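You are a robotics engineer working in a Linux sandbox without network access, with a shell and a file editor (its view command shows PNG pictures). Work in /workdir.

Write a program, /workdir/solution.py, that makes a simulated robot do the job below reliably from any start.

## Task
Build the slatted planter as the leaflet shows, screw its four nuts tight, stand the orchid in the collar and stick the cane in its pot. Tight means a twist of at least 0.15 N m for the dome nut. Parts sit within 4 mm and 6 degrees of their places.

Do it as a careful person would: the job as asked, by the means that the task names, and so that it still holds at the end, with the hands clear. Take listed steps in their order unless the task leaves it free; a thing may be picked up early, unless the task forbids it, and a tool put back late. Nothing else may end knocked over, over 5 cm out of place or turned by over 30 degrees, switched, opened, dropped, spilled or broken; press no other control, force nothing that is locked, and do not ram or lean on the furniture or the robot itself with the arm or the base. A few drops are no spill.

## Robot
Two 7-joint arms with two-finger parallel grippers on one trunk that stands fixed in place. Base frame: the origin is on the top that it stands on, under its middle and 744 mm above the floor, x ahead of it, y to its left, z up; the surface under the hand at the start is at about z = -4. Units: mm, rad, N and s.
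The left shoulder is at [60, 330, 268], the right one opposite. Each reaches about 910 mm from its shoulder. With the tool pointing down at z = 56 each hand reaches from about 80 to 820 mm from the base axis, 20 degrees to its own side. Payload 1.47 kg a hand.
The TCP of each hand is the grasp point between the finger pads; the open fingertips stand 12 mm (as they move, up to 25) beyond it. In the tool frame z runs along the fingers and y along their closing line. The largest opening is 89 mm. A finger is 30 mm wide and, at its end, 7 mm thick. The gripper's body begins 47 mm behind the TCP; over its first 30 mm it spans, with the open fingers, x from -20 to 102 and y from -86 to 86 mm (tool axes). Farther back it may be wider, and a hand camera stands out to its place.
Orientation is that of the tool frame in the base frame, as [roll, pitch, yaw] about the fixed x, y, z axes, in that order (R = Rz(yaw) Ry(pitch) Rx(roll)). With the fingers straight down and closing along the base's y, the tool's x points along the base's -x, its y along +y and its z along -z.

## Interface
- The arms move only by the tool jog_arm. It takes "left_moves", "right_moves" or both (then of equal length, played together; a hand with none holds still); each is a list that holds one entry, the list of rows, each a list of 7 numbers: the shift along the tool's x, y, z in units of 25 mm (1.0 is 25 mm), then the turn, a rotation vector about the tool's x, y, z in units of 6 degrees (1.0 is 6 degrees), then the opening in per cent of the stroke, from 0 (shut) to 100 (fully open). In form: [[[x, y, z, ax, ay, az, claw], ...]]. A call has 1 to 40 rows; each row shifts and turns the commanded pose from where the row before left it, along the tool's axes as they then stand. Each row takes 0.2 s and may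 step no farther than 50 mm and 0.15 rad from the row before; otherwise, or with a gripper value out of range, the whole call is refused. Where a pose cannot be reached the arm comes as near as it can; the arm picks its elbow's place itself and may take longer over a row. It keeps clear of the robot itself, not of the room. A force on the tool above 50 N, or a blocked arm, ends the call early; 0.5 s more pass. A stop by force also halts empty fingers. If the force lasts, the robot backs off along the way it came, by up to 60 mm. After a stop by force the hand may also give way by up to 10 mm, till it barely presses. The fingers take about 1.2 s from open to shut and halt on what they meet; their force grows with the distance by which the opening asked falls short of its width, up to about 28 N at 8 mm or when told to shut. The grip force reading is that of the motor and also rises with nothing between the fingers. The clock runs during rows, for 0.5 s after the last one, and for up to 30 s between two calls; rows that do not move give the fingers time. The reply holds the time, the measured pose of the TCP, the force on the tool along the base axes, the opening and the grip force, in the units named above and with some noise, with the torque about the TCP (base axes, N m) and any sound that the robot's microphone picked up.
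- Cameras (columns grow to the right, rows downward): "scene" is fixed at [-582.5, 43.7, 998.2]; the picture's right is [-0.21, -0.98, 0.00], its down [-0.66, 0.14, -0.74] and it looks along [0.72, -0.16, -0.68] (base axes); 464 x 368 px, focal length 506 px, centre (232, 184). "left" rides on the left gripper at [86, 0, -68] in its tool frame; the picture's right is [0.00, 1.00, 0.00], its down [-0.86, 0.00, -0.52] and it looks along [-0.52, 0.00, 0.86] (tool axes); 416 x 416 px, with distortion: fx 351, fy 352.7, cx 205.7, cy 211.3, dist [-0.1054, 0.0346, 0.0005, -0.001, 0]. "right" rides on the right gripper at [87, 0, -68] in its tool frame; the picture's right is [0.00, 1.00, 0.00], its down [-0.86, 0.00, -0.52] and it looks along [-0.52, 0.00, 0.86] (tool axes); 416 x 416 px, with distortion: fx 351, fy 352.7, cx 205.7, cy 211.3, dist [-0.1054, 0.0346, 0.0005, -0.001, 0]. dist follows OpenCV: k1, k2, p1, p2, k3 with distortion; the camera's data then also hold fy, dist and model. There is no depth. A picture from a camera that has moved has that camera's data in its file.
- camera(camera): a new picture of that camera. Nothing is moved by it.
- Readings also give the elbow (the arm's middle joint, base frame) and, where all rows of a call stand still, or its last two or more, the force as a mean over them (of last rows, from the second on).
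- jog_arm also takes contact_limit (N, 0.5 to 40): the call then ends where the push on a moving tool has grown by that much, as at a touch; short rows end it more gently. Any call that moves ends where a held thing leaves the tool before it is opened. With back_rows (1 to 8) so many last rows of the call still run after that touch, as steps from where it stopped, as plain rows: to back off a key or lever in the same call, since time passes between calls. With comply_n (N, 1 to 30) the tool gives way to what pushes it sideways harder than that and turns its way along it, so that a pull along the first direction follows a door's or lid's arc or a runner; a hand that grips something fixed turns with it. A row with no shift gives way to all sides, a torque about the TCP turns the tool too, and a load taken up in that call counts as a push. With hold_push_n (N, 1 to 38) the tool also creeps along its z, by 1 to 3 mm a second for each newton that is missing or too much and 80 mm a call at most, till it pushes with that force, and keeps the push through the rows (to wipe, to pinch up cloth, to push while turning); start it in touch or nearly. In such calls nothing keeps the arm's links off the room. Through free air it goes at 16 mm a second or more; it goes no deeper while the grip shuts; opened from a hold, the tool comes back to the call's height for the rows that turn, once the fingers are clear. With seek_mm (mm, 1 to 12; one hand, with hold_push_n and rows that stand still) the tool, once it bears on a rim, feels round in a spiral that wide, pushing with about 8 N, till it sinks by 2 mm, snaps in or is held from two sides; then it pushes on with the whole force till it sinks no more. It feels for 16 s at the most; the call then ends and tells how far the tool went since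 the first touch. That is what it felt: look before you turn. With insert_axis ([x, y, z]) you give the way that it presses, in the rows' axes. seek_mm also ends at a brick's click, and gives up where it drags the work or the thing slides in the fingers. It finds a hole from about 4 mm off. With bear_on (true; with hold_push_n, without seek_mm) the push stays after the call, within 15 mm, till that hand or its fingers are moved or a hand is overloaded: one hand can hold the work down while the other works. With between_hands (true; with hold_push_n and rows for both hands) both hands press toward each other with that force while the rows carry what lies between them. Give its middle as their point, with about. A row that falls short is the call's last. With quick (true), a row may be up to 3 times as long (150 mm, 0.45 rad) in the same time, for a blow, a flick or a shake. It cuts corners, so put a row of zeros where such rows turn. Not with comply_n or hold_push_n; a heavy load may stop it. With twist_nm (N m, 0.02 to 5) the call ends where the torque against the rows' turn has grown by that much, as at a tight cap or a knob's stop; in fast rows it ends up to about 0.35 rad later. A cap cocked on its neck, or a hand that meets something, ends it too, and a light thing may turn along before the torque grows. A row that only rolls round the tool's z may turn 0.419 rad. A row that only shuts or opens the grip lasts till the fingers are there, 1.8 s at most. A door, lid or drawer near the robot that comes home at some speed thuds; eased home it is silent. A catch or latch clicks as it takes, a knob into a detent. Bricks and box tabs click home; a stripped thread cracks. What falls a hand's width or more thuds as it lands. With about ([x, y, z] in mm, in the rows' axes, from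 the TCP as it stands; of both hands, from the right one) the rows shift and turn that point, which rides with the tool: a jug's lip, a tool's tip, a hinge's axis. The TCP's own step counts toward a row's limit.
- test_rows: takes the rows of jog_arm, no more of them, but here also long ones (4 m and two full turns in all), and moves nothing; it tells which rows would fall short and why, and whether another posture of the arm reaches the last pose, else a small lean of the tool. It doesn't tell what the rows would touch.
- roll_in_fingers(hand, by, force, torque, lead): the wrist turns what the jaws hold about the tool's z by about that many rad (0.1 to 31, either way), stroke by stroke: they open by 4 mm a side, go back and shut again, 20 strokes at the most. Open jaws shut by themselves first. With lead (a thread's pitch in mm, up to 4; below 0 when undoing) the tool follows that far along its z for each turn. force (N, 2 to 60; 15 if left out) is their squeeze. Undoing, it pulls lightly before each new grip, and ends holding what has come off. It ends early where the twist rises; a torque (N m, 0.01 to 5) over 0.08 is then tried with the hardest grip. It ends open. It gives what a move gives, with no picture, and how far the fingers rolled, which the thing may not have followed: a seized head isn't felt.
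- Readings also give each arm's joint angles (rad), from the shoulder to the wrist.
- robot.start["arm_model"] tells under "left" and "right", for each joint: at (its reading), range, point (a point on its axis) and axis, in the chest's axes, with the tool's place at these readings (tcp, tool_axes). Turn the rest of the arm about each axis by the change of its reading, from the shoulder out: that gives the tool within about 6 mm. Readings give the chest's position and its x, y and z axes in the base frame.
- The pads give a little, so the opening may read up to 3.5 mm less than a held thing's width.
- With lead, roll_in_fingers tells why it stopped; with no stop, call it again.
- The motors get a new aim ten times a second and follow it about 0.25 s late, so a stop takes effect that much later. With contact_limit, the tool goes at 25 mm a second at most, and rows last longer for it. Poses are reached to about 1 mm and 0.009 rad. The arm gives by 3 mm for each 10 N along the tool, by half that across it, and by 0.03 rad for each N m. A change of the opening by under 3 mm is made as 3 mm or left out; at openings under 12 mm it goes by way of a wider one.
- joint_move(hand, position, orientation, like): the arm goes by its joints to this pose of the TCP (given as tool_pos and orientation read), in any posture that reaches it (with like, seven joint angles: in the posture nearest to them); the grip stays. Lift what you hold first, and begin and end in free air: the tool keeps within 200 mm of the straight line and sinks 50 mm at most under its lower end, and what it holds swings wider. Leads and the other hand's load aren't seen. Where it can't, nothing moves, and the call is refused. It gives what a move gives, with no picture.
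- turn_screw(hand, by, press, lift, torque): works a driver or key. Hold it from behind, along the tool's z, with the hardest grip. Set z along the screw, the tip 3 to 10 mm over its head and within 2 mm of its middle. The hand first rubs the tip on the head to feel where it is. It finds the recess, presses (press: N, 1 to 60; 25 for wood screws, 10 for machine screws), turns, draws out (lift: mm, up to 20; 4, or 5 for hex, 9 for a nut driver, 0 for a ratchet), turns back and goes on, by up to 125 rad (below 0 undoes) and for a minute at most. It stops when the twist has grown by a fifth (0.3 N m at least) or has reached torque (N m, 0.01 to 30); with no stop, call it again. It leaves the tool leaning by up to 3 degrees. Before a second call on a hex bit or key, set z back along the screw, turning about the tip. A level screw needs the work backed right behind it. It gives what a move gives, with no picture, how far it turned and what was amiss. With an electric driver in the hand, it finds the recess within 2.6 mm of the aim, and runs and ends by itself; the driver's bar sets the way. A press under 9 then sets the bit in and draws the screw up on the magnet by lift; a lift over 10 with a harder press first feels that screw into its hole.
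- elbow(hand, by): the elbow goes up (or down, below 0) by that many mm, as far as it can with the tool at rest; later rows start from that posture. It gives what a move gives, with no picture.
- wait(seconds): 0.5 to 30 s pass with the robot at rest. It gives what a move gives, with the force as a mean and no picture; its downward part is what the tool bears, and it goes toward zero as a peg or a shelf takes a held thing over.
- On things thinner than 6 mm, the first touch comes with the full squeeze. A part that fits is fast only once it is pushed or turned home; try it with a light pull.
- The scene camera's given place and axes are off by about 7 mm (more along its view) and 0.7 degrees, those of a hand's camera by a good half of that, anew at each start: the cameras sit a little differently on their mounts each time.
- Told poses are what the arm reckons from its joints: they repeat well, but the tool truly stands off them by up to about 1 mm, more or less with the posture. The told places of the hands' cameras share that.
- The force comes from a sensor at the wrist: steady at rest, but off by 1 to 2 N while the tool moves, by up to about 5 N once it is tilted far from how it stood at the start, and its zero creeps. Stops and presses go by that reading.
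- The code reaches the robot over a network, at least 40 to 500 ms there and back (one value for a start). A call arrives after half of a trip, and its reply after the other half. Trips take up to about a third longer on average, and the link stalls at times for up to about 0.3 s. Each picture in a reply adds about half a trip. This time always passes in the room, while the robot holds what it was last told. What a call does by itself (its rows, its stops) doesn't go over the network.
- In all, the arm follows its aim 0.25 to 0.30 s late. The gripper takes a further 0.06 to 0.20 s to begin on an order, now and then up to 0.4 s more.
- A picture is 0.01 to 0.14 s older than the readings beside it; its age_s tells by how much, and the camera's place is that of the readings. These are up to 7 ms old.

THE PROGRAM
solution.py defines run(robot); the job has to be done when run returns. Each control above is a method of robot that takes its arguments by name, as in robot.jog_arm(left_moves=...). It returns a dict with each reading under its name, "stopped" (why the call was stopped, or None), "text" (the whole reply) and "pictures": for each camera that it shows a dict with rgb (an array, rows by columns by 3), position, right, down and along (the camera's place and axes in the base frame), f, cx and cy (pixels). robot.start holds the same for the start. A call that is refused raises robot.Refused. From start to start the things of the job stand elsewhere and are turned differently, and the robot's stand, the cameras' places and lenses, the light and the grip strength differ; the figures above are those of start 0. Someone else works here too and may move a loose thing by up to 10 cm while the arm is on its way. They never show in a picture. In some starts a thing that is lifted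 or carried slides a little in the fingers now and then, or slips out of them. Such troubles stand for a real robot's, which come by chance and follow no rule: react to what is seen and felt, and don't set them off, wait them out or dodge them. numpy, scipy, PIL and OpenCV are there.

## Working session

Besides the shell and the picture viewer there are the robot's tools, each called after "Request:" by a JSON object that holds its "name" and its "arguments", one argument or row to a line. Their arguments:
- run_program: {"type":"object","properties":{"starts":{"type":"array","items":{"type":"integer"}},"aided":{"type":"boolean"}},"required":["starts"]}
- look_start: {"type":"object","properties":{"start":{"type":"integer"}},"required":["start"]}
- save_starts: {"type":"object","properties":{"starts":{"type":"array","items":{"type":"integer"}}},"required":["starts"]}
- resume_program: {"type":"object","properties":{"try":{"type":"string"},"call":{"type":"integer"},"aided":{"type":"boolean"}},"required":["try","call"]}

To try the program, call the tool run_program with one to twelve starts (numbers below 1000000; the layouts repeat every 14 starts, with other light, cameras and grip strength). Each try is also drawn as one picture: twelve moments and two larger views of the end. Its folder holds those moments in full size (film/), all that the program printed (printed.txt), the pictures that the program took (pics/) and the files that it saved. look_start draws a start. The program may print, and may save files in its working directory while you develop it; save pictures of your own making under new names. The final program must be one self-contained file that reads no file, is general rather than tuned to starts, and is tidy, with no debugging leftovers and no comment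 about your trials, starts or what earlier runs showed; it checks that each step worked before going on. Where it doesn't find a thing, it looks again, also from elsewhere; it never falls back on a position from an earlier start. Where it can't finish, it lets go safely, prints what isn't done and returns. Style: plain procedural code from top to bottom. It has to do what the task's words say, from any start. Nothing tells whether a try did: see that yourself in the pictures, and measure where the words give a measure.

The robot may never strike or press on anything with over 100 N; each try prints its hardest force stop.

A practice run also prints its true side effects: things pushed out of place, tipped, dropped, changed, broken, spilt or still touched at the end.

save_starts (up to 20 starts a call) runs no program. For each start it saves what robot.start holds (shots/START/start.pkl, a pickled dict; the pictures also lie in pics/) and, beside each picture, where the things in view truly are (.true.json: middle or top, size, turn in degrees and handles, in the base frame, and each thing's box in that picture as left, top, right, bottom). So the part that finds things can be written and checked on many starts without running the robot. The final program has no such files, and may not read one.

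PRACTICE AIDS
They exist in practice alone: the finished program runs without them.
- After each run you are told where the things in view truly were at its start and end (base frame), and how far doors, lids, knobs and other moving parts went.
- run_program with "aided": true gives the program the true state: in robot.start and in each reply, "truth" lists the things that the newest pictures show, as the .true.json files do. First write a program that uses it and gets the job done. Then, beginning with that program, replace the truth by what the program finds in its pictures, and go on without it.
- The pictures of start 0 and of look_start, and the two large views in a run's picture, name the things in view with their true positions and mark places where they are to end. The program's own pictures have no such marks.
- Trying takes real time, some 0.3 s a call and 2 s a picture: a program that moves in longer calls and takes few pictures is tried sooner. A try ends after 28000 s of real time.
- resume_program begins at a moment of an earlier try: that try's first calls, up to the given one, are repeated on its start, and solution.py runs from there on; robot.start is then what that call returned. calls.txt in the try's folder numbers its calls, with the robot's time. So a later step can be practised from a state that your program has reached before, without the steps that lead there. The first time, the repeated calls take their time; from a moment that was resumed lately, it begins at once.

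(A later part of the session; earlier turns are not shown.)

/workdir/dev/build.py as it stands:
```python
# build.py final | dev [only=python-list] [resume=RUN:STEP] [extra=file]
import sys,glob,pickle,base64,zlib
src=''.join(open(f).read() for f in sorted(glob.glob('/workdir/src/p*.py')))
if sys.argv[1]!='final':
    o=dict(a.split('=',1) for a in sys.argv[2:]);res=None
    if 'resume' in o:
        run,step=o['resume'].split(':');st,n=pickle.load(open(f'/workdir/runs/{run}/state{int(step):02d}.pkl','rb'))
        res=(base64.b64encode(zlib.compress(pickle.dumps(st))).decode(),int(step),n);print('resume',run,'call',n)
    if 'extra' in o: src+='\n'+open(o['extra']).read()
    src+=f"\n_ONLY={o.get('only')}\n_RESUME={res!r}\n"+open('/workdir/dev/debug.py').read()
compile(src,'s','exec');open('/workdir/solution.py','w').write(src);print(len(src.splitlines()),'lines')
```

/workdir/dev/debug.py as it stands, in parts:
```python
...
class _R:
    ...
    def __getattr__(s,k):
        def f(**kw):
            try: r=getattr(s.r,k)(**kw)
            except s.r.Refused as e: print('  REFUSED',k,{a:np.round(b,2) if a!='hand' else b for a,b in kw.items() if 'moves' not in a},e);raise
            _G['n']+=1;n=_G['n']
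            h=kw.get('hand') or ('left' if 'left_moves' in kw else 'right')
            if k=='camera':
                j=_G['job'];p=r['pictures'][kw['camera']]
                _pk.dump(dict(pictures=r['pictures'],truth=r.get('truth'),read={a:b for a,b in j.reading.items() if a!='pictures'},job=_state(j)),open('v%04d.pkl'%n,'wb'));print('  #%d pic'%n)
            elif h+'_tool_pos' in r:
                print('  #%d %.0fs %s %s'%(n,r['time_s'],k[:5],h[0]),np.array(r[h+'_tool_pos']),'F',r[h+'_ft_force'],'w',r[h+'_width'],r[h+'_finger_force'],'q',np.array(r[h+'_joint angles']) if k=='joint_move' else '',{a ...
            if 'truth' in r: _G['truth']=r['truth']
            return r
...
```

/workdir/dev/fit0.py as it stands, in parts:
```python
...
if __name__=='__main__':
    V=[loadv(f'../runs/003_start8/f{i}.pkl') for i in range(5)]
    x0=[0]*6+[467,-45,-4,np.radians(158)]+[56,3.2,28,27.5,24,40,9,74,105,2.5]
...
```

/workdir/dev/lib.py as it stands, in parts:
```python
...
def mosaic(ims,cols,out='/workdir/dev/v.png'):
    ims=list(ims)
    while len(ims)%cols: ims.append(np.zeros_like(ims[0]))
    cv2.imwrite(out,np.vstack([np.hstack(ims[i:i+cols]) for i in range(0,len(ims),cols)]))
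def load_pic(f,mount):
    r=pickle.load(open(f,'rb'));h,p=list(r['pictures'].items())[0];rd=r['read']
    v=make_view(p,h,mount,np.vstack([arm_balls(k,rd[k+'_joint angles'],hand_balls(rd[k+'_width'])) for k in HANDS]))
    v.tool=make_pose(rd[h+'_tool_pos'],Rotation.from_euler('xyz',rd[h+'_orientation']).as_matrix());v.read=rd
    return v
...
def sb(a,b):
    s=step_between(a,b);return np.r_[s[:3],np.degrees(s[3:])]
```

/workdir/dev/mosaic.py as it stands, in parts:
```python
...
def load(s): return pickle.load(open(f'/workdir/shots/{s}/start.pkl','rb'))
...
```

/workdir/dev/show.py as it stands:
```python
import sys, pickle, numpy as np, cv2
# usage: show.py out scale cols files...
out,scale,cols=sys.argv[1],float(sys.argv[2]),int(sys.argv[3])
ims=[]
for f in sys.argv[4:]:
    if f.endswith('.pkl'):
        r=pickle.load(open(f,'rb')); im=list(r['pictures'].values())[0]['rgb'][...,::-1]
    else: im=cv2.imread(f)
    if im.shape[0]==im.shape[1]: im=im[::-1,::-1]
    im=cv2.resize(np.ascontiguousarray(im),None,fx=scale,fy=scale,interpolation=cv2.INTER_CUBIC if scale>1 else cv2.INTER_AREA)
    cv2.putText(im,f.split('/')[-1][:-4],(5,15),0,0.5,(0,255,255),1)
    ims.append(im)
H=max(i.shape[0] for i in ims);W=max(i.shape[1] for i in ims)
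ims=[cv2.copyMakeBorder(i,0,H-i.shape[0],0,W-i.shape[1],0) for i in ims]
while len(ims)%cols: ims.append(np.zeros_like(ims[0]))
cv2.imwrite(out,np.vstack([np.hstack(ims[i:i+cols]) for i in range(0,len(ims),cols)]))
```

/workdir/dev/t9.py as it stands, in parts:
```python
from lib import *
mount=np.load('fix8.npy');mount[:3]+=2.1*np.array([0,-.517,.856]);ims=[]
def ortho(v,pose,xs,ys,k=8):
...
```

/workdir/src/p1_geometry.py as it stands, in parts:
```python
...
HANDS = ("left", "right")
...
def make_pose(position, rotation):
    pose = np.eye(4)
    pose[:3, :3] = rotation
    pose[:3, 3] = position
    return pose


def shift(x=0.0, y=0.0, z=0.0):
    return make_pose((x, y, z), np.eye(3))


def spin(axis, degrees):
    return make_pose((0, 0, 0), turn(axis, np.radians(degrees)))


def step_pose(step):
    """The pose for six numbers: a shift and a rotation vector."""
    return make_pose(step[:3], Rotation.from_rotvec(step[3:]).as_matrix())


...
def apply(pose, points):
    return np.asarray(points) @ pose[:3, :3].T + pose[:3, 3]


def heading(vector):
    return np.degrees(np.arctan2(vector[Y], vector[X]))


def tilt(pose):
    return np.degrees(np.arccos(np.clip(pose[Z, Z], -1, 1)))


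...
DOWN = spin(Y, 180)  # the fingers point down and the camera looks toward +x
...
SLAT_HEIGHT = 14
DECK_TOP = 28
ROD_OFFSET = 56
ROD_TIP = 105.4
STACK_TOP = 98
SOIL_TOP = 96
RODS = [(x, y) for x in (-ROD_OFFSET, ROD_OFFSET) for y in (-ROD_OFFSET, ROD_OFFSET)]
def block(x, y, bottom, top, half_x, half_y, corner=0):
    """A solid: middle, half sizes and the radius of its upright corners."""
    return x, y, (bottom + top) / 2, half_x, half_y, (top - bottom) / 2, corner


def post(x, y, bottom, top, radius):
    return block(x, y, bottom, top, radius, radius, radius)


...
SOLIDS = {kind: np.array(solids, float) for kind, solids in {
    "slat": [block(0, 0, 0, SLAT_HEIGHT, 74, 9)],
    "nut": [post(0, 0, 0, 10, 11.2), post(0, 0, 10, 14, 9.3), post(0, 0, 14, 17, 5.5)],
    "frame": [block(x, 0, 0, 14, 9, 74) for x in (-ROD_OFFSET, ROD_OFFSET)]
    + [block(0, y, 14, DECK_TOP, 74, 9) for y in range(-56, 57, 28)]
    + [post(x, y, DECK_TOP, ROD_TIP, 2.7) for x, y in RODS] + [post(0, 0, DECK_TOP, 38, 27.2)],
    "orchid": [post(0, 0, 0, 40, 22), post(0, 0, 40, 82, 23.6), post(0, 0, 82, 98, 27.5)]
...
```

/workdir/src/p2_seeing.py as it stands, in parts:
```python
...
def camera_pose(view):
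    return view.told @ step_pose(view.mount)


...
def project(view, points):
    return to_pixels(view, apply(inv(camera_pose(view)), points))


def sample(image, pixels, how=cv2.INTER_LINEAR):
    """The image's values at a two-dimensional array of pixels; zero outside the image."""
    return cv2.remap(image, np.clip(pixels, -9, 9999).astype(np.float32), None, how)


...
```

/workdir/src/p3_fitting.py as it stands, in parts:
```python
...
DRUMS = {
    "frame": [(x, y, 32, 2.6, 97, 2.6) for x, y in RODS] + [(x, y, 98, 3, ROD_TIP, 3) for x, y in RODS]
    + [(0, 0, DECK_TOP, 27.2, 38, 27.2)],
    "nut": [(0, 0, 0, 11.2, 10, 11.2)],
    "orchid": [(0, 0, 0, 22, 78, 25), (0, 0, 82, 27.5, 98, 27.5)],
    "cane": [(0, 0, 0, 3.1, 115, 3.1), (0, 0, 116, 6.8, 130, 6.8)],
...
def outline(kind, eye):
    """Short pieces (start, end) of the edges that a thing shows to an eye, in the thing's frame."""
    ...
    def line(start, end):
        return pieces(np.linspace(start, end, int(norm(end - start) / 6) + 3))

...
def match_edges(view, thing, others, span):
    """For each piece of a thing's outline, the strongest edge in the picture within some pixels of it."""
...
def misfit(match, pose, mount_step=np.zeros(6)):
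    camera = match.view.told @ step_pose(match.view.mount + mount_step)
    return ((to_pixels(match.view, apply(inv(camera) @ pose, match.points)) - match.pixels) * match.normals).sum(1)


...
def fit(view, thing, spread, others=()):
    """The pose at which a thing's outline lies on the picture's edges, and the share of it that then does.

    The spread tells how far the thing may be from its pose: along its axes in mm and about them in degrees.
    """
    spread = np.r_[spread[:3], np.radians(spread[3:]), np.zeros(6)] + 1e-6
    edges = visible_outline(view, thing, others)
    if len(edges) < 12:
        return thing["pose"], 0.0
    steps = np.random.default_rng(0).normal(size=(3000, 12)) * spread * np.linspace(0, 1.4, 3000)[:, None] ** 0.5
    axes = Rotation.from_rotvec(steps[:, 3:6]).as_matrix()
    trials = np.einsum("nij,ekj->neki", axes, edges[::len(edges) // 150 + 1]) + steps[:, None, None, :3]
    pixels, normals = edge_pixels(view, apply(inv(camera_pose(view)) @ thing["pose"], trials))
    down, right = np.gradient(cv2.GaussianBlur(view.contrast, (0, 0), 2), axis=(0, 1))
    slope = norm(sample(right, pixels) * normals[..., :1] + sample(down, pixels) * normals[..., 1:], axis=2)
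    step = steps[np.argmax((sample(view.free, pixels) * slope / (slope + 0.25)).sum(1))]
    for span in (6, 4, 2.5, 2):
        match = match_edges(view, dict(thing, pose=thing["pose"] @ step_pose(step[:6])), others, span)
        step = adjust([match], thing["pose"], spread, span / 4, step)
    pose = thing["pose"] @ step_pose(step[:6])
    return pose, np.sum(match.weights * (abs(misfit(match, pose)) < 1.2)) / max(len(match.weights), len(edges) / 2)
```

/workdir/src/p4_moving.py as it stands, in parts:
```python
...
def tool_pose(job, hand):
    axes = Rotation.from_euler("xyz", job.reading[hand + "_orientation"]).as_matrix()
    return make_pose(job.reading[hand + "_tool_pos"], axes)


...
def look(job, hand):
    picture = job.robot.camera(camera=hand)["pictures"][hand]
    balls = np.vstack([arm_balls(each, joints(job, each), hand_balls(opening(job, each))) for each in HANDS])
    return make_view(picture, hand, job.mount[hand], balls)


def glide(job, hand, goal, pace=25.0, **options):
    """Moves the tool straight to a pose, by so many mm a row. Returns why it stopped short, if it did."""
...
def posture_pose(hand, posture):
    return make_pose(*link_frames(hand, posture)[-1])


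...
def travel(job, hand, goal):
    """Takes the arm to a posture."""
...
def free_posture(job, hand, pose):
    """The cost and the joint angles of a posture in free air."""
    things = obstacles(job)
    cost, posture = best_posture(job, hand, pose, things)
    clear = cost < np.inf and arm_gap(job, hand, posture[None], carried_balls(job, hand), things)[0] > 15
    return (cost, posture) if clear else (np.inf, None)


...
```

```bash
cd /workdir && grep -v "pic$" runs/009_start1/printed.txt | awk '/STEP 1/{f=1} f||!/joint|travel/' | cut -c1-190
```

```text
STEP 0 finding the parts call 0 real 0s
  glide err [-0.8  0.6  0.3] [ 0.   -0.11  0.  ] [0.0s]
  glide err [-0.7  0.9  0.3] [ 0.   -0.    0.07] [0.0s]
  sightings leaflet 0.40(474,-184,-3) [3.3s]
  sightings leaflet 0.49(466,-176,-3) [3.4s]
  sightings frame 0.61(314,-160,59) [6.4s]
  sightings holder 0.63(166,-528,29) [1.4s]
  sightings orchid 0.82(382,-460,0) 0.43(518,116,0) 0.43(538,136,0) 0.41(322,124,0) 0.41(450,260,0) [1.4s]
  sightings frame  [1.7s]
  sightings frame 0.69(324,-146,59) [1.6s]
  fit frame (320.7 -151.8 -1.4 h60.7 t0.6) d[-6.69 -0.02  2.61  0.4  -0.4   0.71] share 0.89 [0.4s]
  fit frame (320.6 -151.8 -1.3 h60.7 t0.6) d[-0.03  0.02  0.09  0.02 -0.01  0.01] share 0.89 [0.3s]
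  sightings frame 0.44(316,-165,63) [1.7s]
  fit frame (314.7 -160.7 0.5 h61.1 t0.4) d[ 3.69  4.04  4.46 -0.35 -0.28 -1.95] share 0.83 [0.4s]
  fit frame (314.7 -160.6 0.5 h61.1 t0.5) d[ 0.07  0.    0.03 -0.02 -0.03  0.01] share 0.83 [0.3s]
  sightings frame 0.71(302,-166,59) [1.6s]
  fit frame (306.9 -161.6 -1.3 h60.7 t0.4) d[ 6.44 -1.11  2.66 -0.16  0.41  0.69] share 0.88 [0.4s]
  fit frame (306.9 -161.6 -1.3 h60.7 t0.5) d[-0.01 -0.01  0.07 -0.01  0.02  0.  ] share 0.87 [0.3s]
  sightings frame 0.71(316,-141,59) [1.7s]
  fit frame (312.8 -148.4 -1.5 h60.8 t0.8) d[-7.95  0.12  2.49  0.75 -0.03  0.79] share 0.87 [0.4s]
  fit frame (312.8 -148.4 -1.5 h60.8 t0.8) d[ 0.01  0.02 -0.04  0.03 -0.02 -0.  ] share 0.87 [0.3s]
  sightings frame  [1.7s]
  sightings frame 0.53(318,-146,59) [1.7s]
  fit frame (314.9 -153.3 1.1 h61.0 t0.6) d[-7.95 -0.06  5.13  0.57 -0.02  0.96] share 0.86 [0.4s]
  fit frame (314.8 -153.4 1.2 h61.0 t0.6) d[-0.09  0.03  0.05  0.04  0.02  0.01] share 0.86 [0.4s]
  calibrate left [  1.72 -10.06   6.35] [ 0.16 -0.43 -0.25] frame (313.7 -156.7 -11.1 h60.9 t0.0) [16.4s]
  sightings frame 0.40(317,-158,59) [1.7s]
  fit frame (316.2 -160.0 -12.2 h61.0 t0.1) d[-1.92  0.72 -1.17 -0.09  0.08  0.99] share 0.86 [0.4s]
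  fit frame (316.2 -160.0 -12.2 h61.0 t0.1) d[ 0.   -0.01 -0.01  0.01  0.01  0.01] share 0.86 [0.4s]
  sightings frame 0.42(312,-160,59) [1.6s]
  fit frame (316.8 -153.4 -12.5 h61.0 t0.3) d[ 8.06 -0.7  -1.45  0.09 -0.31  0.98] share 0.86 [0.4s]
  fit frame (316.8 -153.3 -12.4 h61.0 t0.4) d[ 0.09  0.08  0.1   0.04 -0.06  0.01] share 0.86 [0.4s]
  sightings frame 0.71(314,-149,59) [1.7s]
  fit frame (311.2 -156.4 -10.8 h60.9 t0.4) d[-7.93 -0.45  0.23  0.23 -0.36  0.87] share 0.86 [0.4s]
  fit frame (311.2 -156.4 -10.8 h60.9 t0.4) d[-0.02  0.01  0.01  0.03  0.    0.01] share 0.86 [0.4s]
  sightings frame 0.71(315,-162,59) [1.7s]
  fit frame (318.4 -156.9 -11.2 h60.9 t0.2) d[ 6.35  0.01 -0.16 -0.16  0.17  0.86] share 0.85 [0.4s]
  fit frame (318.4 -156.9 -11.2 h60.9 t0.2) d[ 0.01 -0.01  0.04 -0.    0.    0.  ] share 0.85 [0.3s]
  sightings frame 0.42(318,-152,59) [1.6s]
  fit frame (312.9 -159.8 -12.5 h61.1 t0.2) d[-8.67  1.25 -1.44  0.19  0.07  1.07] share 0.88 [0.4s]
  fit frame (313.1 -160.0 -12.3 h61.1 t0.2) d[-0.11 -0.19  0.21 -0.15  0.1   0.02] share 0.89 [0.4s]
  sightings frame 0.74(315,-149,59) [1.6s]
  fit frame (313.0 -153.5 -11.4 h60.9 t0.3) d[-4.12  0.01 -0.35 -0.05 -0.27  0.89] share 0.89 [0.4s]
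  fit frame (313.0 -153.5 -11.4 h60.9 t0.3) d[ 0.02  0.    0.02 -0.01 -0.02  0.  ] share 0.89 [0.3s]
  sightings frame 0.60(316,-145,59) [1.6s]
  fit frame (316.6 -153.6 -9.9 h60.7 t0.2) d[-7.17 -3.72  1.19  0.04 -0.21  0.72] share 0.87 [0.4s]
  fit frame (316.7 -153.6 -9.8 h60.7 t0.2) d[-0.01 -0.04  0.07 -0.03  0.    0.  ] share 0.87 [0.3s]
  calibrate right [-2.03  2.13  0.26] [ 0.03 -0.2  -0.04] frame (314.8 -156.6 -11.0 h60.9 t0.0) [17.8s]
  sightings leaflet 0.53(466,-184,-3) [3.6s]
  sightings holder 0.77(158,-532,29) 0.37(350,-348,24) 0.36(270,-304,78) 0.36(254,-432,29) [1.4s]
  sightings orchid 0.84(378,-460,0) 0.42(518,120,0) 0.42(318,128,0) 0.41(450,256,0) [1.3s]
  sightings slat 0.88(535,132,48) 0.87(226,-279,177) 0.86(310,-339,165) 0.86(445,309,105) 0.84(301,147,138) 0.82(214,-432,174) 0.81(274,237,168) 0.81(124,0,135) 0.74(94,-132,36) 0.71(379,-58
  sightings nut 0.91(391,57,0) 0.90(355,-18,0) 0.90(160,219,0) 0.82(190,333,0) [1.4s]
STEP 1 a slat of layer 1 call 57 real 175s
  best_hold 2.50 right (535.0 132.0 -11.0 h48.0 t0.0) pick 1.21 grasp (-9.0 0.0 27.8 h180.0 t0.0) [0.5s]
  #58 170s jog_a r [ 378.  -268.5  182.6] F [1.0, -0.1, 1.3] w 60.1 0.1 q    {"right joints allow a turn about the tool's z of": [5.76, -0.349]}
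  #59 172s joint r [ 377.7 -268.   279.9] F [1.1, -0.1, 1.3] w 60.1 0.1 q [ 0.24  0.01 -0.56  2.09  0.65  1.88 -2.5 ]   
  #60 175s joint r [490.1  88.7 280.3] F [-0.1, 0.3, -0.2] w 60.1 0.0 q [ 0.84  0.45 -0.1   1.3   0.04  1.4  -0.09]   
  #61 177s joint r [529.2 124.9 102.4] F [-0.4, 0.5, -0.3] w 60.1 0.1 q [ 0.84  0.76 -0.11  1.3   0.08  1.08 -0.12]   
  travel err [ 0.22 -0.41  0.61] [0.4s]
  fit slat (534.5 129.7 -8.5 h48.9 t0.0) d[-2.05 -1.21  2.53 -0.    0.04  0.86] share 1.00 [0.2s]
  #63 179s jog_a r [529.1 125.1 102.2] F [0.0, 0.4, -0.2] w 32.0 0.0 q    {"right joints allow a turn about the tool's z of": [3.491, -3.316]}
  #64 181s jog_a r [528.8 122.9  49. ] F [-0.1, 0.1, 0.1] w 32.0 0.0 q    {"right joints allow a turn about the tool's z of": [3.491, -3.316]}
  glide err [ 0.2   0.01 -0.31] [ 0.02 -0.11  0.16] [0.0s]
  #65 184s jog_a r [528.8 122.7  19.3] F [-0.1, 0.3, 0.1] w 32.0 0.1 q  {'contact_limit': 5}  {"right joints allow a turn about the tool's z of": [3.491, -3.316]}
  glide err [ 0.2  -0.19 -0.01] [ 0.02 -0.11  0.16] [0.0s]
  #66 185s jog_a r [528.4 123.2  19.6] F [0.0, 0.4, 0.1] w 17.9 23.1 q    {"right joints allow a turn about the tool's z of": [3.491, -3.316]}
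  #67 187s jog_a r [528.1 122.6  64.5] F [0.0, 0.1, -0.6] w 17.9 22.8 q    {"right joints allow a turn about the tool's z of": [3.491, -3.316]}
  glide err [-0.5  -0.29  0.19] [-0.09 -0.17  0.16] [0.0s]
  #68 188s joint r [508.8 105.9 200.5] F [-0.1, 0.1, -0.2] w 17.9 22.8 q [ 0.83  0.57 -0.09  1.34  0.05  1.24 -0.11]   
  #69 191s joint r [ 334.1 -102.9  150.2] F [0.0, 0.3, -0.3] w 17.9 23.5 q [ 0.5  -0.28  0.18  2.56  0.07  0.85  1.15]   
  travel err [-0.32  0.15 -0.27] [0.1s]
  fit slat (341.6 -107.1 122.6 h-29.3 t0.1) d[-0.37  0.29  0.48 -0.02  0.19 -0.21] share 0.99 [0.2s]
  fit frame (315.0 -156.6 -11.0 h60.9 t0.1) d[ 0.13 -0.21  0.02  0.05  0.02  0.07] share 0.74 [0.4s]
  #71 194s jog_a r [ 334.9 -103.7  125.7] F [0.3, 0.4, -0.1] w 17.9 22.7 q    {"right joints allow a turn about the tool's z of": [2.618, -4.363]}
  glide err [ 0.22 -0.25 -0.28] [ 0.09 -0.08  0.21] [0.0s]
  #72 197s jog_a r [ 334.9 -103.6  110.9] F [-0.1, 0.3, -0.2] w 17.9 22.8 q  {'contact_limit': 3}  {"right joints allow a turn about the tool's z of": [1.92, -4.363]}
  glide err [ 0.22 -0.15  0.92] [ 0.09 -0.08  0.21] [0.0s]
  #73 201s jog_a r [ 334.8 -103.8   49.4] F [0.1, 0.3, -0.3] w 17.9 22.4 q  {'contact_limit': 5}  {"right joints allow a turn about the tool's z of": [1.745, -4.189]}
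  glide err [ 0.12 -0.35  0.82] [ 0.09 -0.08  0.21] [0.0s]
  #74 203s jog_a r [ 334.5 -103.9   46. ] F [0.2, 0.2, -0.1] w 17.9 22.7 q  {'contact_limit': 3}  {"right joints allow a turn about the tool's z of": [1.745, -4.189]}
  glide err [-0.18 -0.45  1.12] [ 0.09 -0.08  0.21] [0.0s]
  #75 204s jog_a r [ 334.5 -103.9   46. ] F [0.1, 0.2, 0.1] w 32.0 0.1 q    {"right joints allow a turn about the tool's z of": [1.745, -4.189]}
  #76 206s jog_a r [ 334.5 -103.5  131.4] F [0.0, 0.2, -0.2] w 32.0 0.1 q    {"right joints allow a turn about the tool's z of": [2.618, -4.363]}
  glide err [-0.12 -0.2   1.52] [ 0.16 -0.08  0.21] [0.0s]
STEP 2 a slat of layer 1 call 76 real 224s
  best_hold 2.99 right (301.0 147.0 -11.0 h138.0 t0.0) pick 1.78 grasp (-2.5 0.0 31.1 h180.0 t15.0) [0.6s]
  #77 212s jog_a r [ 334.5 -103.5  131.1] F [0.1, 0.2, -0.3] w 60.1 0.0 q    {"right joints allow a turn about the tool's z of": [2.618, -4.363]}
  #78 215s joint r [286.2 160.3 102.6] F [0.1, 0.7, -0.4] w 60.1 0.1 q [ 1.15  0.45  0.09  1.81 -0.33  1.02 -0.98]   
  travel err [-0.33  0.27  0.42] [0.0s]
  fit slat (303.1 144.0 -9.2 h138.6 t0.0) d[-3.6   0.85  1.81 -0.    0.03  0.61] share 1.00 [0.3s]
  #80 218s jog_a r [286.3 160.  102.6] F [0.2, 0.6, -0.4] w 32.0 0.0 q    {"right joints allow a turn about the tool's z of": [4.712, -2.269]}
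  #81 219s jog_a r [299.3 147.5  50.7] F [0.2, 0.7, -0.1] w 32.0 0.1 q    {"right joints allow a turn about the tool's z of": [4.712, -2.269]}
  glide err [ 0.12  0.08 -0.16] [ 0.14 -0.01  0.18] [0.0s]
  #82 222s jog_a r [305.1 142.6  22.4] F [0.2, 0.6, -0.2] w 32.0 0.0 q  {'contact_limit': 5}  {"right joints allow a turn about the tool's z of": [4.712, -2.269]}
  glide err [0.1  0.31 0.51] [ 0.14 -0.01  0.18] [0.0s]
  #83 224s jog_a r [304.6 142.7  22.3] F [0.0, 0.5, 0.0] w 17.9 22.7 q    {"right joints allow a turn about the tool's z of": [4.712, -2.269]}
  #84 226s jog_a r [304.5 141.9  66.9] F [0.2, 0.6, -0.4] w 17.9 22.9 q    {"right joints allow a turn about the tool's z of": [4.712, -2.269]}
  glide err [-0.5  -0.39  0.01] [ 0.14 -0.01  0.18] [0.0s]
  #85 228s joint r [ 285.9 -204.9  154.1] F [0.3, 0.1, 0.0] w 17.9 22.9 q [ 0.34 -0.52  0.    2.73  0.23  1.11  0.74]   
  travel err [-0.18 -0.26  0.19] [0.0s]
  fit slat (287.6 -205.4 123.5 h-29.3 t0.4) d[-0.19  0.28  0.92 -0.04  0.34 -0.08] share 1.00 [0.2s]
  fit frame (315.5 -156.8 -10.4 h60.9 t0.0) d[ 0.07 -0.54  0.56  0.01 -0.   -0.06] share 0.69 [0.4s]
  #87 231s jog_a r [ 286.5 -205.4  129.6] F [0.0, 0.1, 0.0] w 17.9 22.7 q    {"right joints allow a turn about the tool's z of": [2.967, -4.887]}
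  glide err [ 0.11 -0.31  0.07] [-0.2 -0.  -0.1] [0.0s]
  #88 234s jog_a r [ 286.6 -205.2  118.2] F [0.1, 0.1, 0.7] w 17.9 23.2 q  {'contact_limit': 3} STOP stopped in row 12 (right hand): the force on the tool changed by as much as was asked; th
  glide err [ 0.21 -0.11  4.67] [-0.04 -0.    0.01] [0.0s]
  #89 236s jog_a r [ 286.2 -205.3  137.7] F [0.0, -0.1, -0.2] w 17.9 22.6 q    {"right joints allow a turn about the tool's z of": [2.967, -5.061]}
  glide err [-0.4  -0.1   0.17] [-0.13  0.06 -0.  ] [0.0s]
  fit slat (288.1 -205.7 107.8 h-29.2 t0.2) d[-0.15  0.27  0.63  0.02  0.   -0.13] share 1.00 [0.2s]
  fit frame (315.3 -156.6 -10.5 h61.0 t0.0) d[ 0.13  0.26 -0.06 -0.03 -0.01  0.07] share 0.59 [0.4s]
  sightings frame  [1.0s]
  sightings frame  [1.6s]
CRASH Traceback (most recent call last):
  File "solution.py", line 1229, in run
    try: _run(robot)
         ~~~~^^^^^^^
  File "solution.py", line 1168, in run
    step(job, *arguments)
    ~~~~^^^^^^^^^^^^^^^^^
  File "solution.py", line 1221, in g
    step(j,*a)
    ~~~~^^^^^^
  File "solution.py", line 1137, in lay_slat
    measure_slat(job)
    ~~~~~~~~~~~~^^^^^
  File "solution.py", line 1126, in measure_slat
    raise RuntimeError("the frame does not show")
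RuntimeError: the frame does not show

END real 259s calls 90
                                                                                                                                                                                              
```

```bash
cd /workdir/dev && ls ../runs/009_start1/*.pkl | xargs -n1 basename | tr '\n' ' ' && cat > t10.py <<'E'
from lib import *
st,_=pickle.load(open('../runs/009_start1/state01.pkl','rb'))
V=[]
for f in sorted(glob.glob('../runs/009_start1/v*.pkl')):
    n=int(f[-8:-4])
    if 27<n<58:
        h=list(pickle.load(open(f,'rb'))['pictures'])[0];v=load_pic(f,st['mount'][h]);V.append(v);print(n,h,round(tilt(v.tool@DOWN)),apply(inv(st['frame']['pose']),camera_pose(v)[:3,3]))
def ortho(v,pose,xs,ys,k=8):
    g=np.dstack(np.meshgrid(np.arange(*xs,1/k),np.arange(ys[1],ys[0],-1/k)));P=apply(pose,np.dstack([g,0*g[...,0]]))
    im=sample(v.lens['rgb'],project(v,P),cv2.INTER_CUBIC)[...,::-1].copy()
    im=(255*(im/255)**.7).astype('u1')
    for y in range(ys[0],ys[1]):
        if y%2==0:
            for x0 in (0,im.shape[1]//2,im.shape[1]-14): cv2.line(im,(x0,(ys[1]-y)*k),(x0+(14 if y%10==0 else 5),(ys[1]-y)*k),(0,0,255))
        if y%10==0: cv2.putText(im,str(y),(16,(ys[1]-y)*k+4),0,.4,(255,0,0))
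    return im
F=st['frame']['pose']@shift(z=2);ims=[]
for v in V:
    e=apply(inv(F),camera_pose(v)[:3,3])
    if v.hand=='right' and norm(e[:2])>150:
        a=round(heading(e)/90)*90
        ims.append(np.vstack([ortho(v,F@spin(Z,a+90)@shift(0,-56)@spin(X,90),(-80,80),(80,116),5),ortho(v,F@spin(Z,a+90)@shift(0,-74)@spin(X,90),(-80,80),(-10,50),5)]))
mosaic(ims[:4],2)
E
python3 t10.py
```

```text
state00.pkl state01.pkl state02.pkl v0004.pkl v0006.pkl v0008.pkl v0010.pkl v0012.pkl v0014.pkl v0016.pkl v0018.pkl v0020.pkl v0022.pkl v0024.pkl v0026.pkl v0029.pkl v0031.pkl v0033.pkl v0035.pkl v0037.pkl v0039.pkl v0042.pkl v0045.pkl v0047.pkl v0049.pkl v0051.pkl v0053.pkl v0055.pkl v0057.pkl v0062.pkl v0070.pkl v0079.pkl v0086.pkl v0090.pkl 29 left 12 [  -6.11 -208.04  253.81]
31 left 12 [-93.88  53.42 320.13]
33 left 12 [178.37  99.27 253.91]
35 left 12 [ 87.07 -55.32 320.11]
37 left 12 [-95.92 -51.53 319.79]
39 left 12 [  0.93 206.58 253.3 ]
42 left 12 [-210.71    2.23  253.22]
45 right 12 [ 101.01 -176.46  258.89]
47 right 12 [102.2  177.55 259.58]
49 right 12 [-97.96  -0.03 323.67]
51 right 12 [ 96.64   1.85 323.27]
53 right 12 [-103.93 -175.64  259.59]
55 right 12 [-49.77  85.35 323.27]
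57 right 60 [ -77.89 -123.59  301.95]
```

View /workdir/dev/v.png

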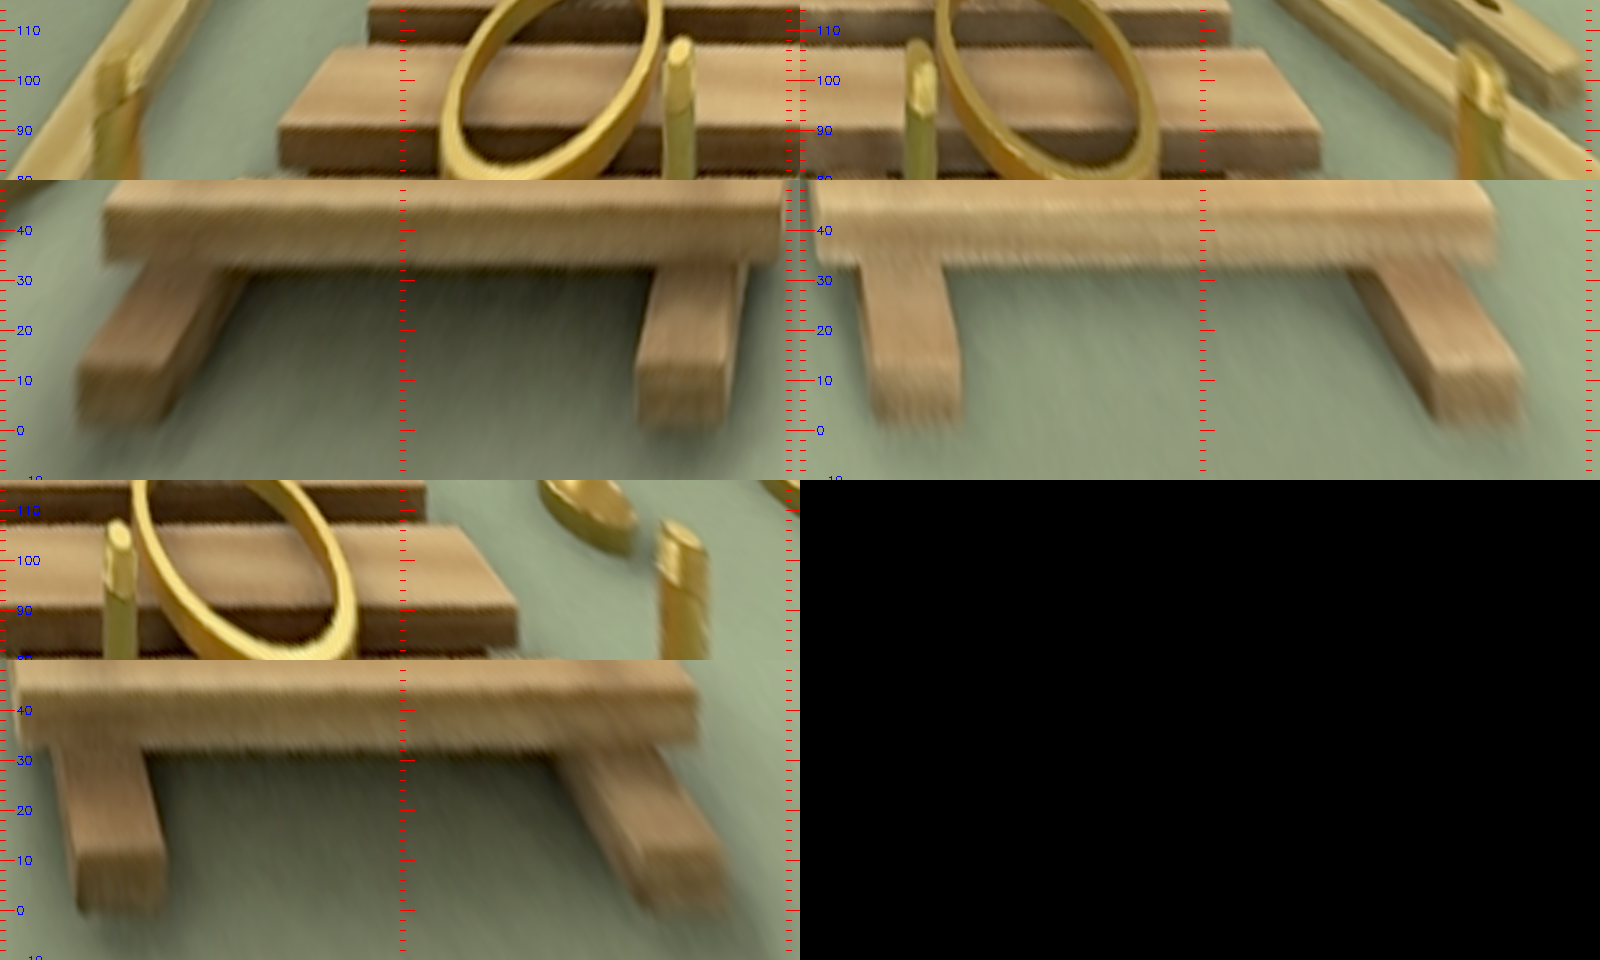

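```bash
cd /workdir/dev && cat > t11.py <<'E'
from lib import *
import lib
st,_=pickle.load(open('../runs/009_start1/state01.pkl','rb'))
V=[]
for f in sorted(glob.glob('../runs/009_start1/v*.pkl')):
    n=int(f[-8:-4])
    if 44<n<58: V.append(load_pic(f,st['mount']['right']))
m8=np.load('fix8.npy');V8=[load_pic(f'../runs/003_start8/f{i}.pkl',m8) for i in range(5)]
names='run deck collar ro rod rt tip hw hl pitch off'.split()
def model(p):
    run,deck,col,ro,rr,rt,tip,hw,hl,pitch,off=p;R=[(x*off,y*off) for x in(-1,1) for y in(-1,1)]
    SOLIDS['frame']=np.array([block(x,0,0,run,hw,hl) for x in(-off,off)]+[block(0,k*pitch,run,deck,hl,hw) for k in range(-2,3)]+[post(x,y,deck,tip,2.6) for x,y in R]+[post(0,0,deck,col,ro)])
    DRUMS['frame']=[(x,y,32,rr,93,rr) for x,y in R]+[(x,y,97,rt,tip,rt) for x,y in R]+[(0,0,deck,ro,col,ro)]
for V,F in((V,st['frame']['pose']@shift(z=2)),(V8,shift(467,-45,-4.4)@spin(Z,158))):
  p=np.array([13,26,36,27.2,2.8,3,104,9,74,28,56.])
  for it in range(7):
    model(p);t=dict(kind='frame',pose=F)
    M=[match_edges(v,t,[],3 if it<2 else 2) for v in V]
    # numeric jacobian wrt shape through nearest model points
    def res(dp,step):
        model(p+dp);out=[]
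        for m,i0 in zip(M,I):
            eye=apply(inv(F),camera_pose(m.view)[:3,3]);P=outline('frame',eye).mean(1)
            P=P[norm(m.points[:,None]-P,axis=2).argmin(1)]
            out.append(m.weights*misfit(SimpleNamespace(**dict(vars(m),points=P)),F@step_pose(step[:6]),step[6:]))
        return np.concatenate(out)
    I=M;sig=np.r_[np.ones(11)*2,np.repeat((10,.02,5,.01),3)]
    r=res(0,np.zeros(12));J=np.array([(res(e[:11],e[11:])-r)/1e-4 for e in np.diag(sig)*1e-4]).T
    W=1/(1+(r/.5)**2)*(abs(J).max(1)<1e3);H=J.T@(J*W[:,None])+np.eye(23);d=-sig*np.linalg.solve(H,J.T@(W*r))
    p+=d[:11];F=F@step_pose(d[11:17]);V[0].mount+=d[17:]
  print(dict(zip(names,p.round(2).tolist())),F[:3,3],V[0].mount,np.median(abs(r)))
np.save('fix8b.npy',m8)
E
python3 t11.py; python3 show.py v.png 1.8 2 ../runs/009_start1/v0086.pkl ../runs/009_start1/v0090.pkl
```

```text
{'run': 13.9, 'deck': 26.43, 'collar': 36.66, 'ro': 27.39, 'rod': 2.83, 'rt': 2.86, 'tip': 104.48, 'hw': 8.7, 'hl': 73.43, 'pitch': 27.96, 'off': 55.83} [ 314.8  -156.63   -9.4 ] [-1.84  2.2   1.72  0.   -0.   -0.  ] 0.22758505089300887
{'run': 18.85, 'deck': 32.01, 'collar': 35.58, 'ro': 27.62, 'rod': 2.75, 'rt': 2.93, 'tip': 107.79, 'hw': 8.69, 'hl': 73.62, 'pitch': 28.04, 'off': 55.96} [467.05 -45.58  -9.66] [ 1.25  1.67  8.03  0.   -0.    0.  ] 0.20648472548116376
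```

View /workdir/dev/v.png

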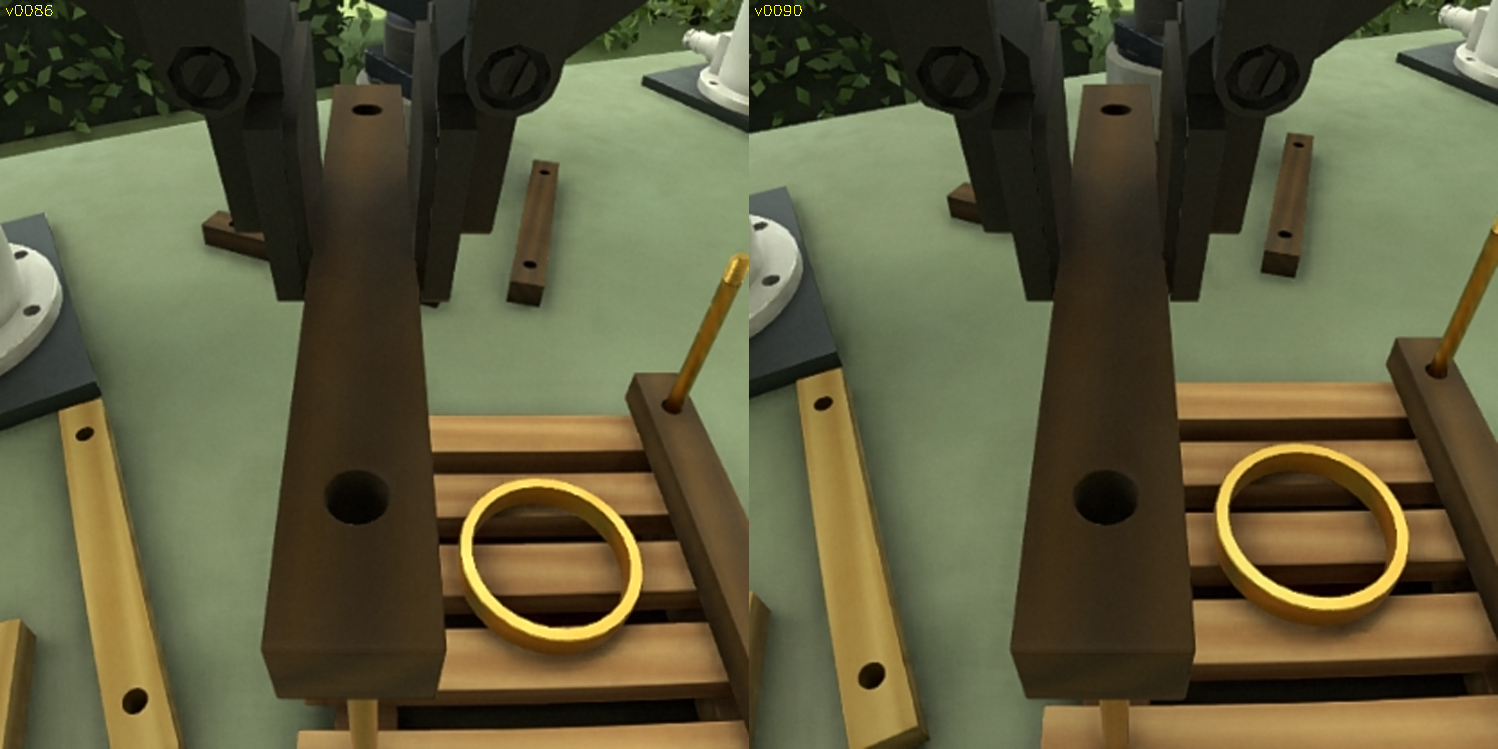

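```bash
cd /workdir/dev && cat > t12.py <<'E'
from lib import *
s0=pickle.load(open('../shots/1/start.pkl','rb'))
def told(p): return make_pose(p['position'],Rotation.from_matrix(np.column_stack([p['right'],p['down'],p['along']])).as_matrix())
C={h:inv(make_pose(s0[h+'_tool_pos'],Rotation.from_euler('xyz',s0[h+'_orientation']).as_matrix()))@told(s0['pictures'][h]) for h in HANDS}
print({k:v for k,v in s0['pictures']['left'].items() if k!='rgb'})
for f in sorted(glob.glob('../runs/009_start1/v*.pkl'))[::1]:
    v=load_pic(f,np.zeros(6));t=v.told@inv(C[v.hand]);print(f[-8:-4],v.hand,t[:3,3]-v.tool[:3,3],sb(v.tool,t)[3:],v.lens['age_s'],posture_pose(v.hand,v.read[v.hand+'_joint angles'])[:3,3]-v.tool[:3,3])
E
python3 t12.py
```

```text
{'position': array([298.5,  74.7, 380. ]), 'right': array([0., 1., 0.]), 'down': array([ 0.86, -0.  ,  0.52]), 'along': array([ 0.52, -0.  , -0.86]), 'f': 351.0, 'cx': 205.7, 'cy': 211.3, 'fy': 352.7, 'dist': array([-0.11,  0.03,  0.  , -0.  ,  0.  ]), 'model': 'radial', 'age_s': 0.026}
0004 left [0.16 0.11 0.2 ] [ 0.05 -0.   -0.06] 0.048 [0.2  0.56 0.21]
0006 left [0.35 0.61 0.34] [-0.03 -0.09  0.1 ] 0.048 [-0.08 -0.04  0.05]
0008 left [-0.03  0.55  0.33] [ 0.07 -0.11  0.11] 0.042 [-0.28 -0.18 -0.25]
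0010 left [-0.31 -0.    0.25] [ 0.17 -0.18 -0.05] 0.023 [ 0.44 -0.22  0.07]
0012 left [-0.01 -0.29  0.12] [0.19 0.03 0.12] 0.02 [ 0.76  0.28 -0.02]
0014 left [ 0.23 -0.32 -0.14] [0.13 0.07 0.12] 0.05 [0.32 0.51 0.08]
0016 right [-0.14  0.04  0.22] [-0.1   0.06  0.05] 0.039 [-0.25  0.6   0.25]
0018 right [-0.41  0.34  0.06] [ 0.06  0.09 -0.06] 0.026 [-0.38  0.58  0.25]
0020 right [-0.34  0.41  0.43] [ 0.06 -0.07 -0.08] 0.027 [-0.08  0.76 -0.37]
0022 right [-0.33  0.58  0.3 ] [ 0.07 -0.12 -0.08] 0.034 [ 0.12 -0.38 -0.11]
0024 right [-0.23  0.18  0.61] [-0.04 -0.19 -0.07] 0.044 [-0.18 -0.26  0.2 ]
0026 right [ 0.25 -0.26  0.26] [-0.08 -0.05 -0.02] 0.041 [0.03 0.31 0.31]
0029 left [-0.21  0.5   0.28] [ 0.12 -0.13 -0.02] 0.031 [-0.18  0.17 -0.06]
0031 left [0.5  0.15 0.04] [-0.03 -0.04 -0.03] 0.039 [-0.27 -0.24  0.69]
0033 left [-0.29 -0.18  0.05] [0.15 0.06 0.11] 0.026 [-0.22 -0.16 -0.24]
0035 left [-0.32  0.3   0.27] [ 0.3  -0.04  0.03] 0.021 [-0.06  0.2  -0.12]
0037 left [-0.25  0.35  0.43] [ 0.01 -0.17 -0.  ] 0.033 [ 0.23  0.29 -0.17]
0039 left [ 0.24 -0.28 -0.71] [ 0.1   0.09 -0.01] 0.036 [-0.31 -0.29 -0.48]
0042 left [ 0.25  0.22 -0.36] [0.07 0.01 0.1 ] 0.028 [ 0.54  0.39 -0.8 ]
0045 right [ 0.28 -0.58  0.32] [ 0.33 -0.25  0.09] 0.035 [-0.02 -0.26  0.12]
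0047 right [ 0.21 -0.13 -0.09] [ 0.02 -0.02  0.11] 0.037 [ 0.46 -0.28 -0.29]
0049 right [-0.13  0.31  0.33] [-0.14 -0.12 -0.06] 0.022 [0.02 0.22 0.07]
0051 right [-0.61  0.04  0.18] [ 0.1  -0.08  0.14] 0.03 [-0.19  0.   -0.25]
0053 right [0.3  0.15 0.23] [-0.01 -0.08 -0.11] 0.025 [ 0.18 -0.45 -0.02]
0055 right [ 0.2  -0.23 -0.06] [-0.12 -0.01  0.08] 0.047 [0.15 0.4  0.47]
0057 right [-0.12 -0.1   0.32] [-0.   -0.07 -0.02] 0.026 [0.21 0.05 0.15]
0062 right [ 0.    0.32 -0.1 ] [0.08 0.06 0.02] 0.039 [ 0.11 -0.39 -0.04]
0070 right [-0.15  0.21  0.22] [-0.01 -0.2  -0.06] 0.042 [ 0.13 -0.22 -0.07]
0079 right [-0.17 -0.44 -0.31] [0.01 0.13 0.02] 0.036 [ 0.63 -0.53 -0.09]
0086 right [0.08 0.37 0.28] [ 0.   -0.21 -0.16] 0.029 [ 0.11 -0.1   0.01]
0090 right [0.02 0.69 0.86] [ 0.13 -0.2  -0.02] 0.038 [0.78 0.14 0.62]
```

```bash
cd /workdir/dev && cat > t12.py <<'E'
from lib import *
D={h:[] for h in HANDS}
for f in sorted(glob.glob('../runs/009_start1/v*.pkl'))[::1]:
    v=load_pic(f,np.zeros(6));aim=pickle.load(open(f,'rb'))['job']['aim'][v.hand]
    C=shift(86,0,-68)@make_pose((0,0,0),Rotation.from_matrix([[0,-.856,-.517],[1,0,0],[0,-.517,.856]]).as_matrix())
    D[v.hand].append(np.r_[int(f[-8:-4]),sb(aim,v.told@inv(C)),sb(v.tool,v.told@inv(C))])
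for h in HANDS: d=np.array(D[h]);print(h,d.mean(0),'\n',d.std(0))
print(d[-8:])
E
python3 t12.py
```

```text
left [23.08 -0.47 -1.43  0.93 -0.01 -0.07  0.07 -0.5  -1.51  0.95  0.   -0.02  0.1 ] 
 [13.6   0.24  0.27  0.28  0.16  0.09  0.05  0.17  0.2   0.33  0.09  0.09  0.07]
right [48.33  1.05 -0.23  0.37  0.06 -0.04  0.03  1.18 -0.23  0.22  0.02  0.    0.03] 
 [22.93  0.33  0.25  0.33  0.12  0.1   0.12  0.25  0.31  0.25  0.1   0.11  0.08]
[[53.    1.17 -0.35  0.28  0.25 -0.04  0.15  1.23 -0.38  0.21 -0.01 -0.01 -0.06]
 [55.    1.2   0.16  0.68 -0.22 -0.14  0.22  1.04 -0.27  0.45 -0.11  0.06  0.13]
 [57.    0.79 -0.24  0.16  0.01  0.23 -0.16  1.51 -0.19  0.26  0.    0.01  0.02]
 [62.    1.33  0.19 -0.08  0.05 -0.04 -0.12  1.49 -0.24  0.53  0.09  0.13  0.07]
 [70.    0.66 -0.12  0.49  0.11 -0.01 -0.03  1.02 -0.15  0.22 -0.01 -0.12 -0.01]
 [79.    1.47 -0.5   0.26  0.23  0.07  0.1   1.17 -0.48  0.78  0.02  0.2   0.07]
 [86.    0.99 -0.09  0.02  0.15 -0.19 -0.02  1.07 -0.4   0.2   0.01 -0.13 -0.11]
 [90.    0.39 -0.37 -0.39  0.01 -0.07  0.03  0.72 -0.65 -0.31  0.13 -0.13  0.03]]
```

```bash
cd /workdir && python3 - <<'E'
s=open('src/p1_geometry.py').read()
s=s.replace('DECK_TOP = 28','DECK_TOP = 26').replace('ROD_TIP = 105.4','ROD_TIP = 104.5').replace('STACK_TOP = 98','STACK_TOP = 96\nCOLLAR_TOP = 36')
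s=s.replace('block(x, 0, 0, 14, 9, 74)','block(x, 0, 0, 13, 8.8, 73.8)').replace('block(0, y, 14, DECK_TOP, 74, 9)','block(0, y, 13, DECK_TOP, 73.8, 8.8)').replace('DECK_TOP, 38, 27.2','DECK_TOP, COLLAR_TOP, 27.2')
open('src/p1_geometry.py','w').write(s)
s=open('src/p3_fitting.py').read()
s=s.replace('''[(x, y, 32, 2.6, 97, 2.6) for x, y in RODS] + [(x, y, 98, 3, ROD_TIP, 3) for x, y in RODS]
    + [(0, 0, DECK_TOP, 27.2, 38, 27.2)],''','''[(x, y, DECK_TOP, 2.8, ROD_TIP, 2.8) for x, y in RODS] + [(0, 0, DECK_TOP, 27.5, COLLAR_TOP, 27.5)],''')
s=s.replace('len(edges) / 2)','len(edges) / 3)')
open('src/p3_fitting.py','w').write(s)
s=open('dev/debug.py').read()
s=s.replace("('left_','right_','chest')","('left_','right_','chest','left joints','right joints')").replace("'STOP '+r['stopped']","'STOP '+r['stopped'][-150:]")
open('dev/debug.py','w').write(s)
E
cat > dev/x1.py <<'E'
def x1(job):
    h='right';F=job.frame
    P=shift(*F['pose'][:2,3],170)@spin(Z,150)@DOWN
    travel(job,h,free_posture(job,h,P)[1]);out=[]
    def m(tag):
        v=look(job,h);p,s=fit(v,F,(2,2,2,.001,.001,1));out.append((tag,tool_pose(job,h)[:3,3],camera_pose(v)[:3,3],camera_pose(v)[:3,3]-p[:3,3]))
    m('jm')
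    for i in range(2): job.reading=job.robot.wait(seconds=.5);m('wait')
    for i in range(8): glide(job,h,shift(0,.3)@job.aim[h]);m('y+.3')
    for i in range(3): glide(job,h,shift(z=-5)@job.aim[h],1.2,contact_limit=3);m('z-5c')
    for i in range(3): glide(job,h,shift(z=-5)@job.aim[h],1.2);m('z-5')
    for i in range(3): glide(job,h,shift(z=10)@job.aim[h]);m('z+10')
    job.reading=job.robot.wait(seconds=.5);m('wait')
    for o in out: print('OUT',o[0],*[o[k]-out[0][k] for k in(1,2,3)])
def list_steps(): return [('a',x1,()),('x',x1,())]
E
python3 dev/build.py dev extra=dev/x1.py resume=009_start1:1
```

```text
resume 009_start1 call 57
1247 lines
```

Request:
{"name": "resume_program", "arguments": {
  "try": "009_start1",
  "call": 57
}}

```text
start 1: the program ran to its end; ended at 194 s after 42 calls; force stops 0; side effects: none; picture: runs/010_start1/film.png
truly, at the start (base frame, mm): planter frame middle [314.0, -157.0, 44.0], turned -119.0 degrees; dark slat middle [97.0, -132.0, -2.0], turned -144.0 degrees; dark slat middle [129.0, -2.0, -2.0], turned -45.0 degrees; pale slat middle [231.0, -279.0, -2.0], turned -4.0 degrees; pale slat middle [313.0, -338.0, -2.0], turned 164.0 degrees; dark slat middle [302.0, 144.0, -2.0], turned -41.0 degrees; dark slat middle [445.0, 304.0, -2.0], turned -74.0 degrees; dark slat middle [534.0, 129.0, -2.0], turned -131.0 degrees; dark slat middle [277.0, 233.0, -2.0], turned 170.0 degrees; potted orchid middle [387.0, -462.0, 94.0], turned 167.0 degrees; orchid cane middle [163.0, -530.0, 60.0], turned -65.0 degrees; dome nut middle [354.0, -20.0, 0.0], turned 7.0 degrees; dome nut middle [161.0, 217.0, 0.0], turned 11.0 degrees; dome nut middle [392.0, 55.0, 0.0], turned 137.0 degrees; leaflet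 middle [566.0, -182.0, 124.0], turned -92.0 degrees
truly, at the end (base frame, mm): planter frame middle [314.0, -157.0, 44.0], turned -119.0 degrees; dark slat middle [97.0, -132.0, -2.0], turned -144.0 degrees; dark slat middle [129.0, -2.0, -2.0], turned -45.0 degrees; pale slat middle [231.0, -279.0, -2.0], turned -4.0 degrees; dark slat middle [302.0, 144.0, -2.0], turned -41.0 degrees; dark slat middle [445.0, 304.0, -2.0], turned -74.0 degrees; pale slat middle [380.0, -582.0, -2.0], turned 9.0 degrees; pale slat middle [219.0, -430.0, -2.0], turned -6.0 degrees; dark slat middle [534.0, 129.0, -2.0], turned -131.0 degrees; dark slat middle [277.0, 233.0, -2.0], turned 170.0 degrees; potted orchid middle [387.0, -462.0, 94.0], turned 167.0 degrees; orchid cane middle [163.0, -530.0, 60.0], turned -65.0 degrees; dome nut middle [354.0, -20.0, 0.0], turned 7.0 degrees; dome nut middle [161.0, 217.0, 0.0], turned 11.0 degrees; dome nut middle [392.0, 55.0, 0.0], turned 137.0 degrees; leaflet middle [566.0, -182.0, 124.0], turned -92.0 degrees
```

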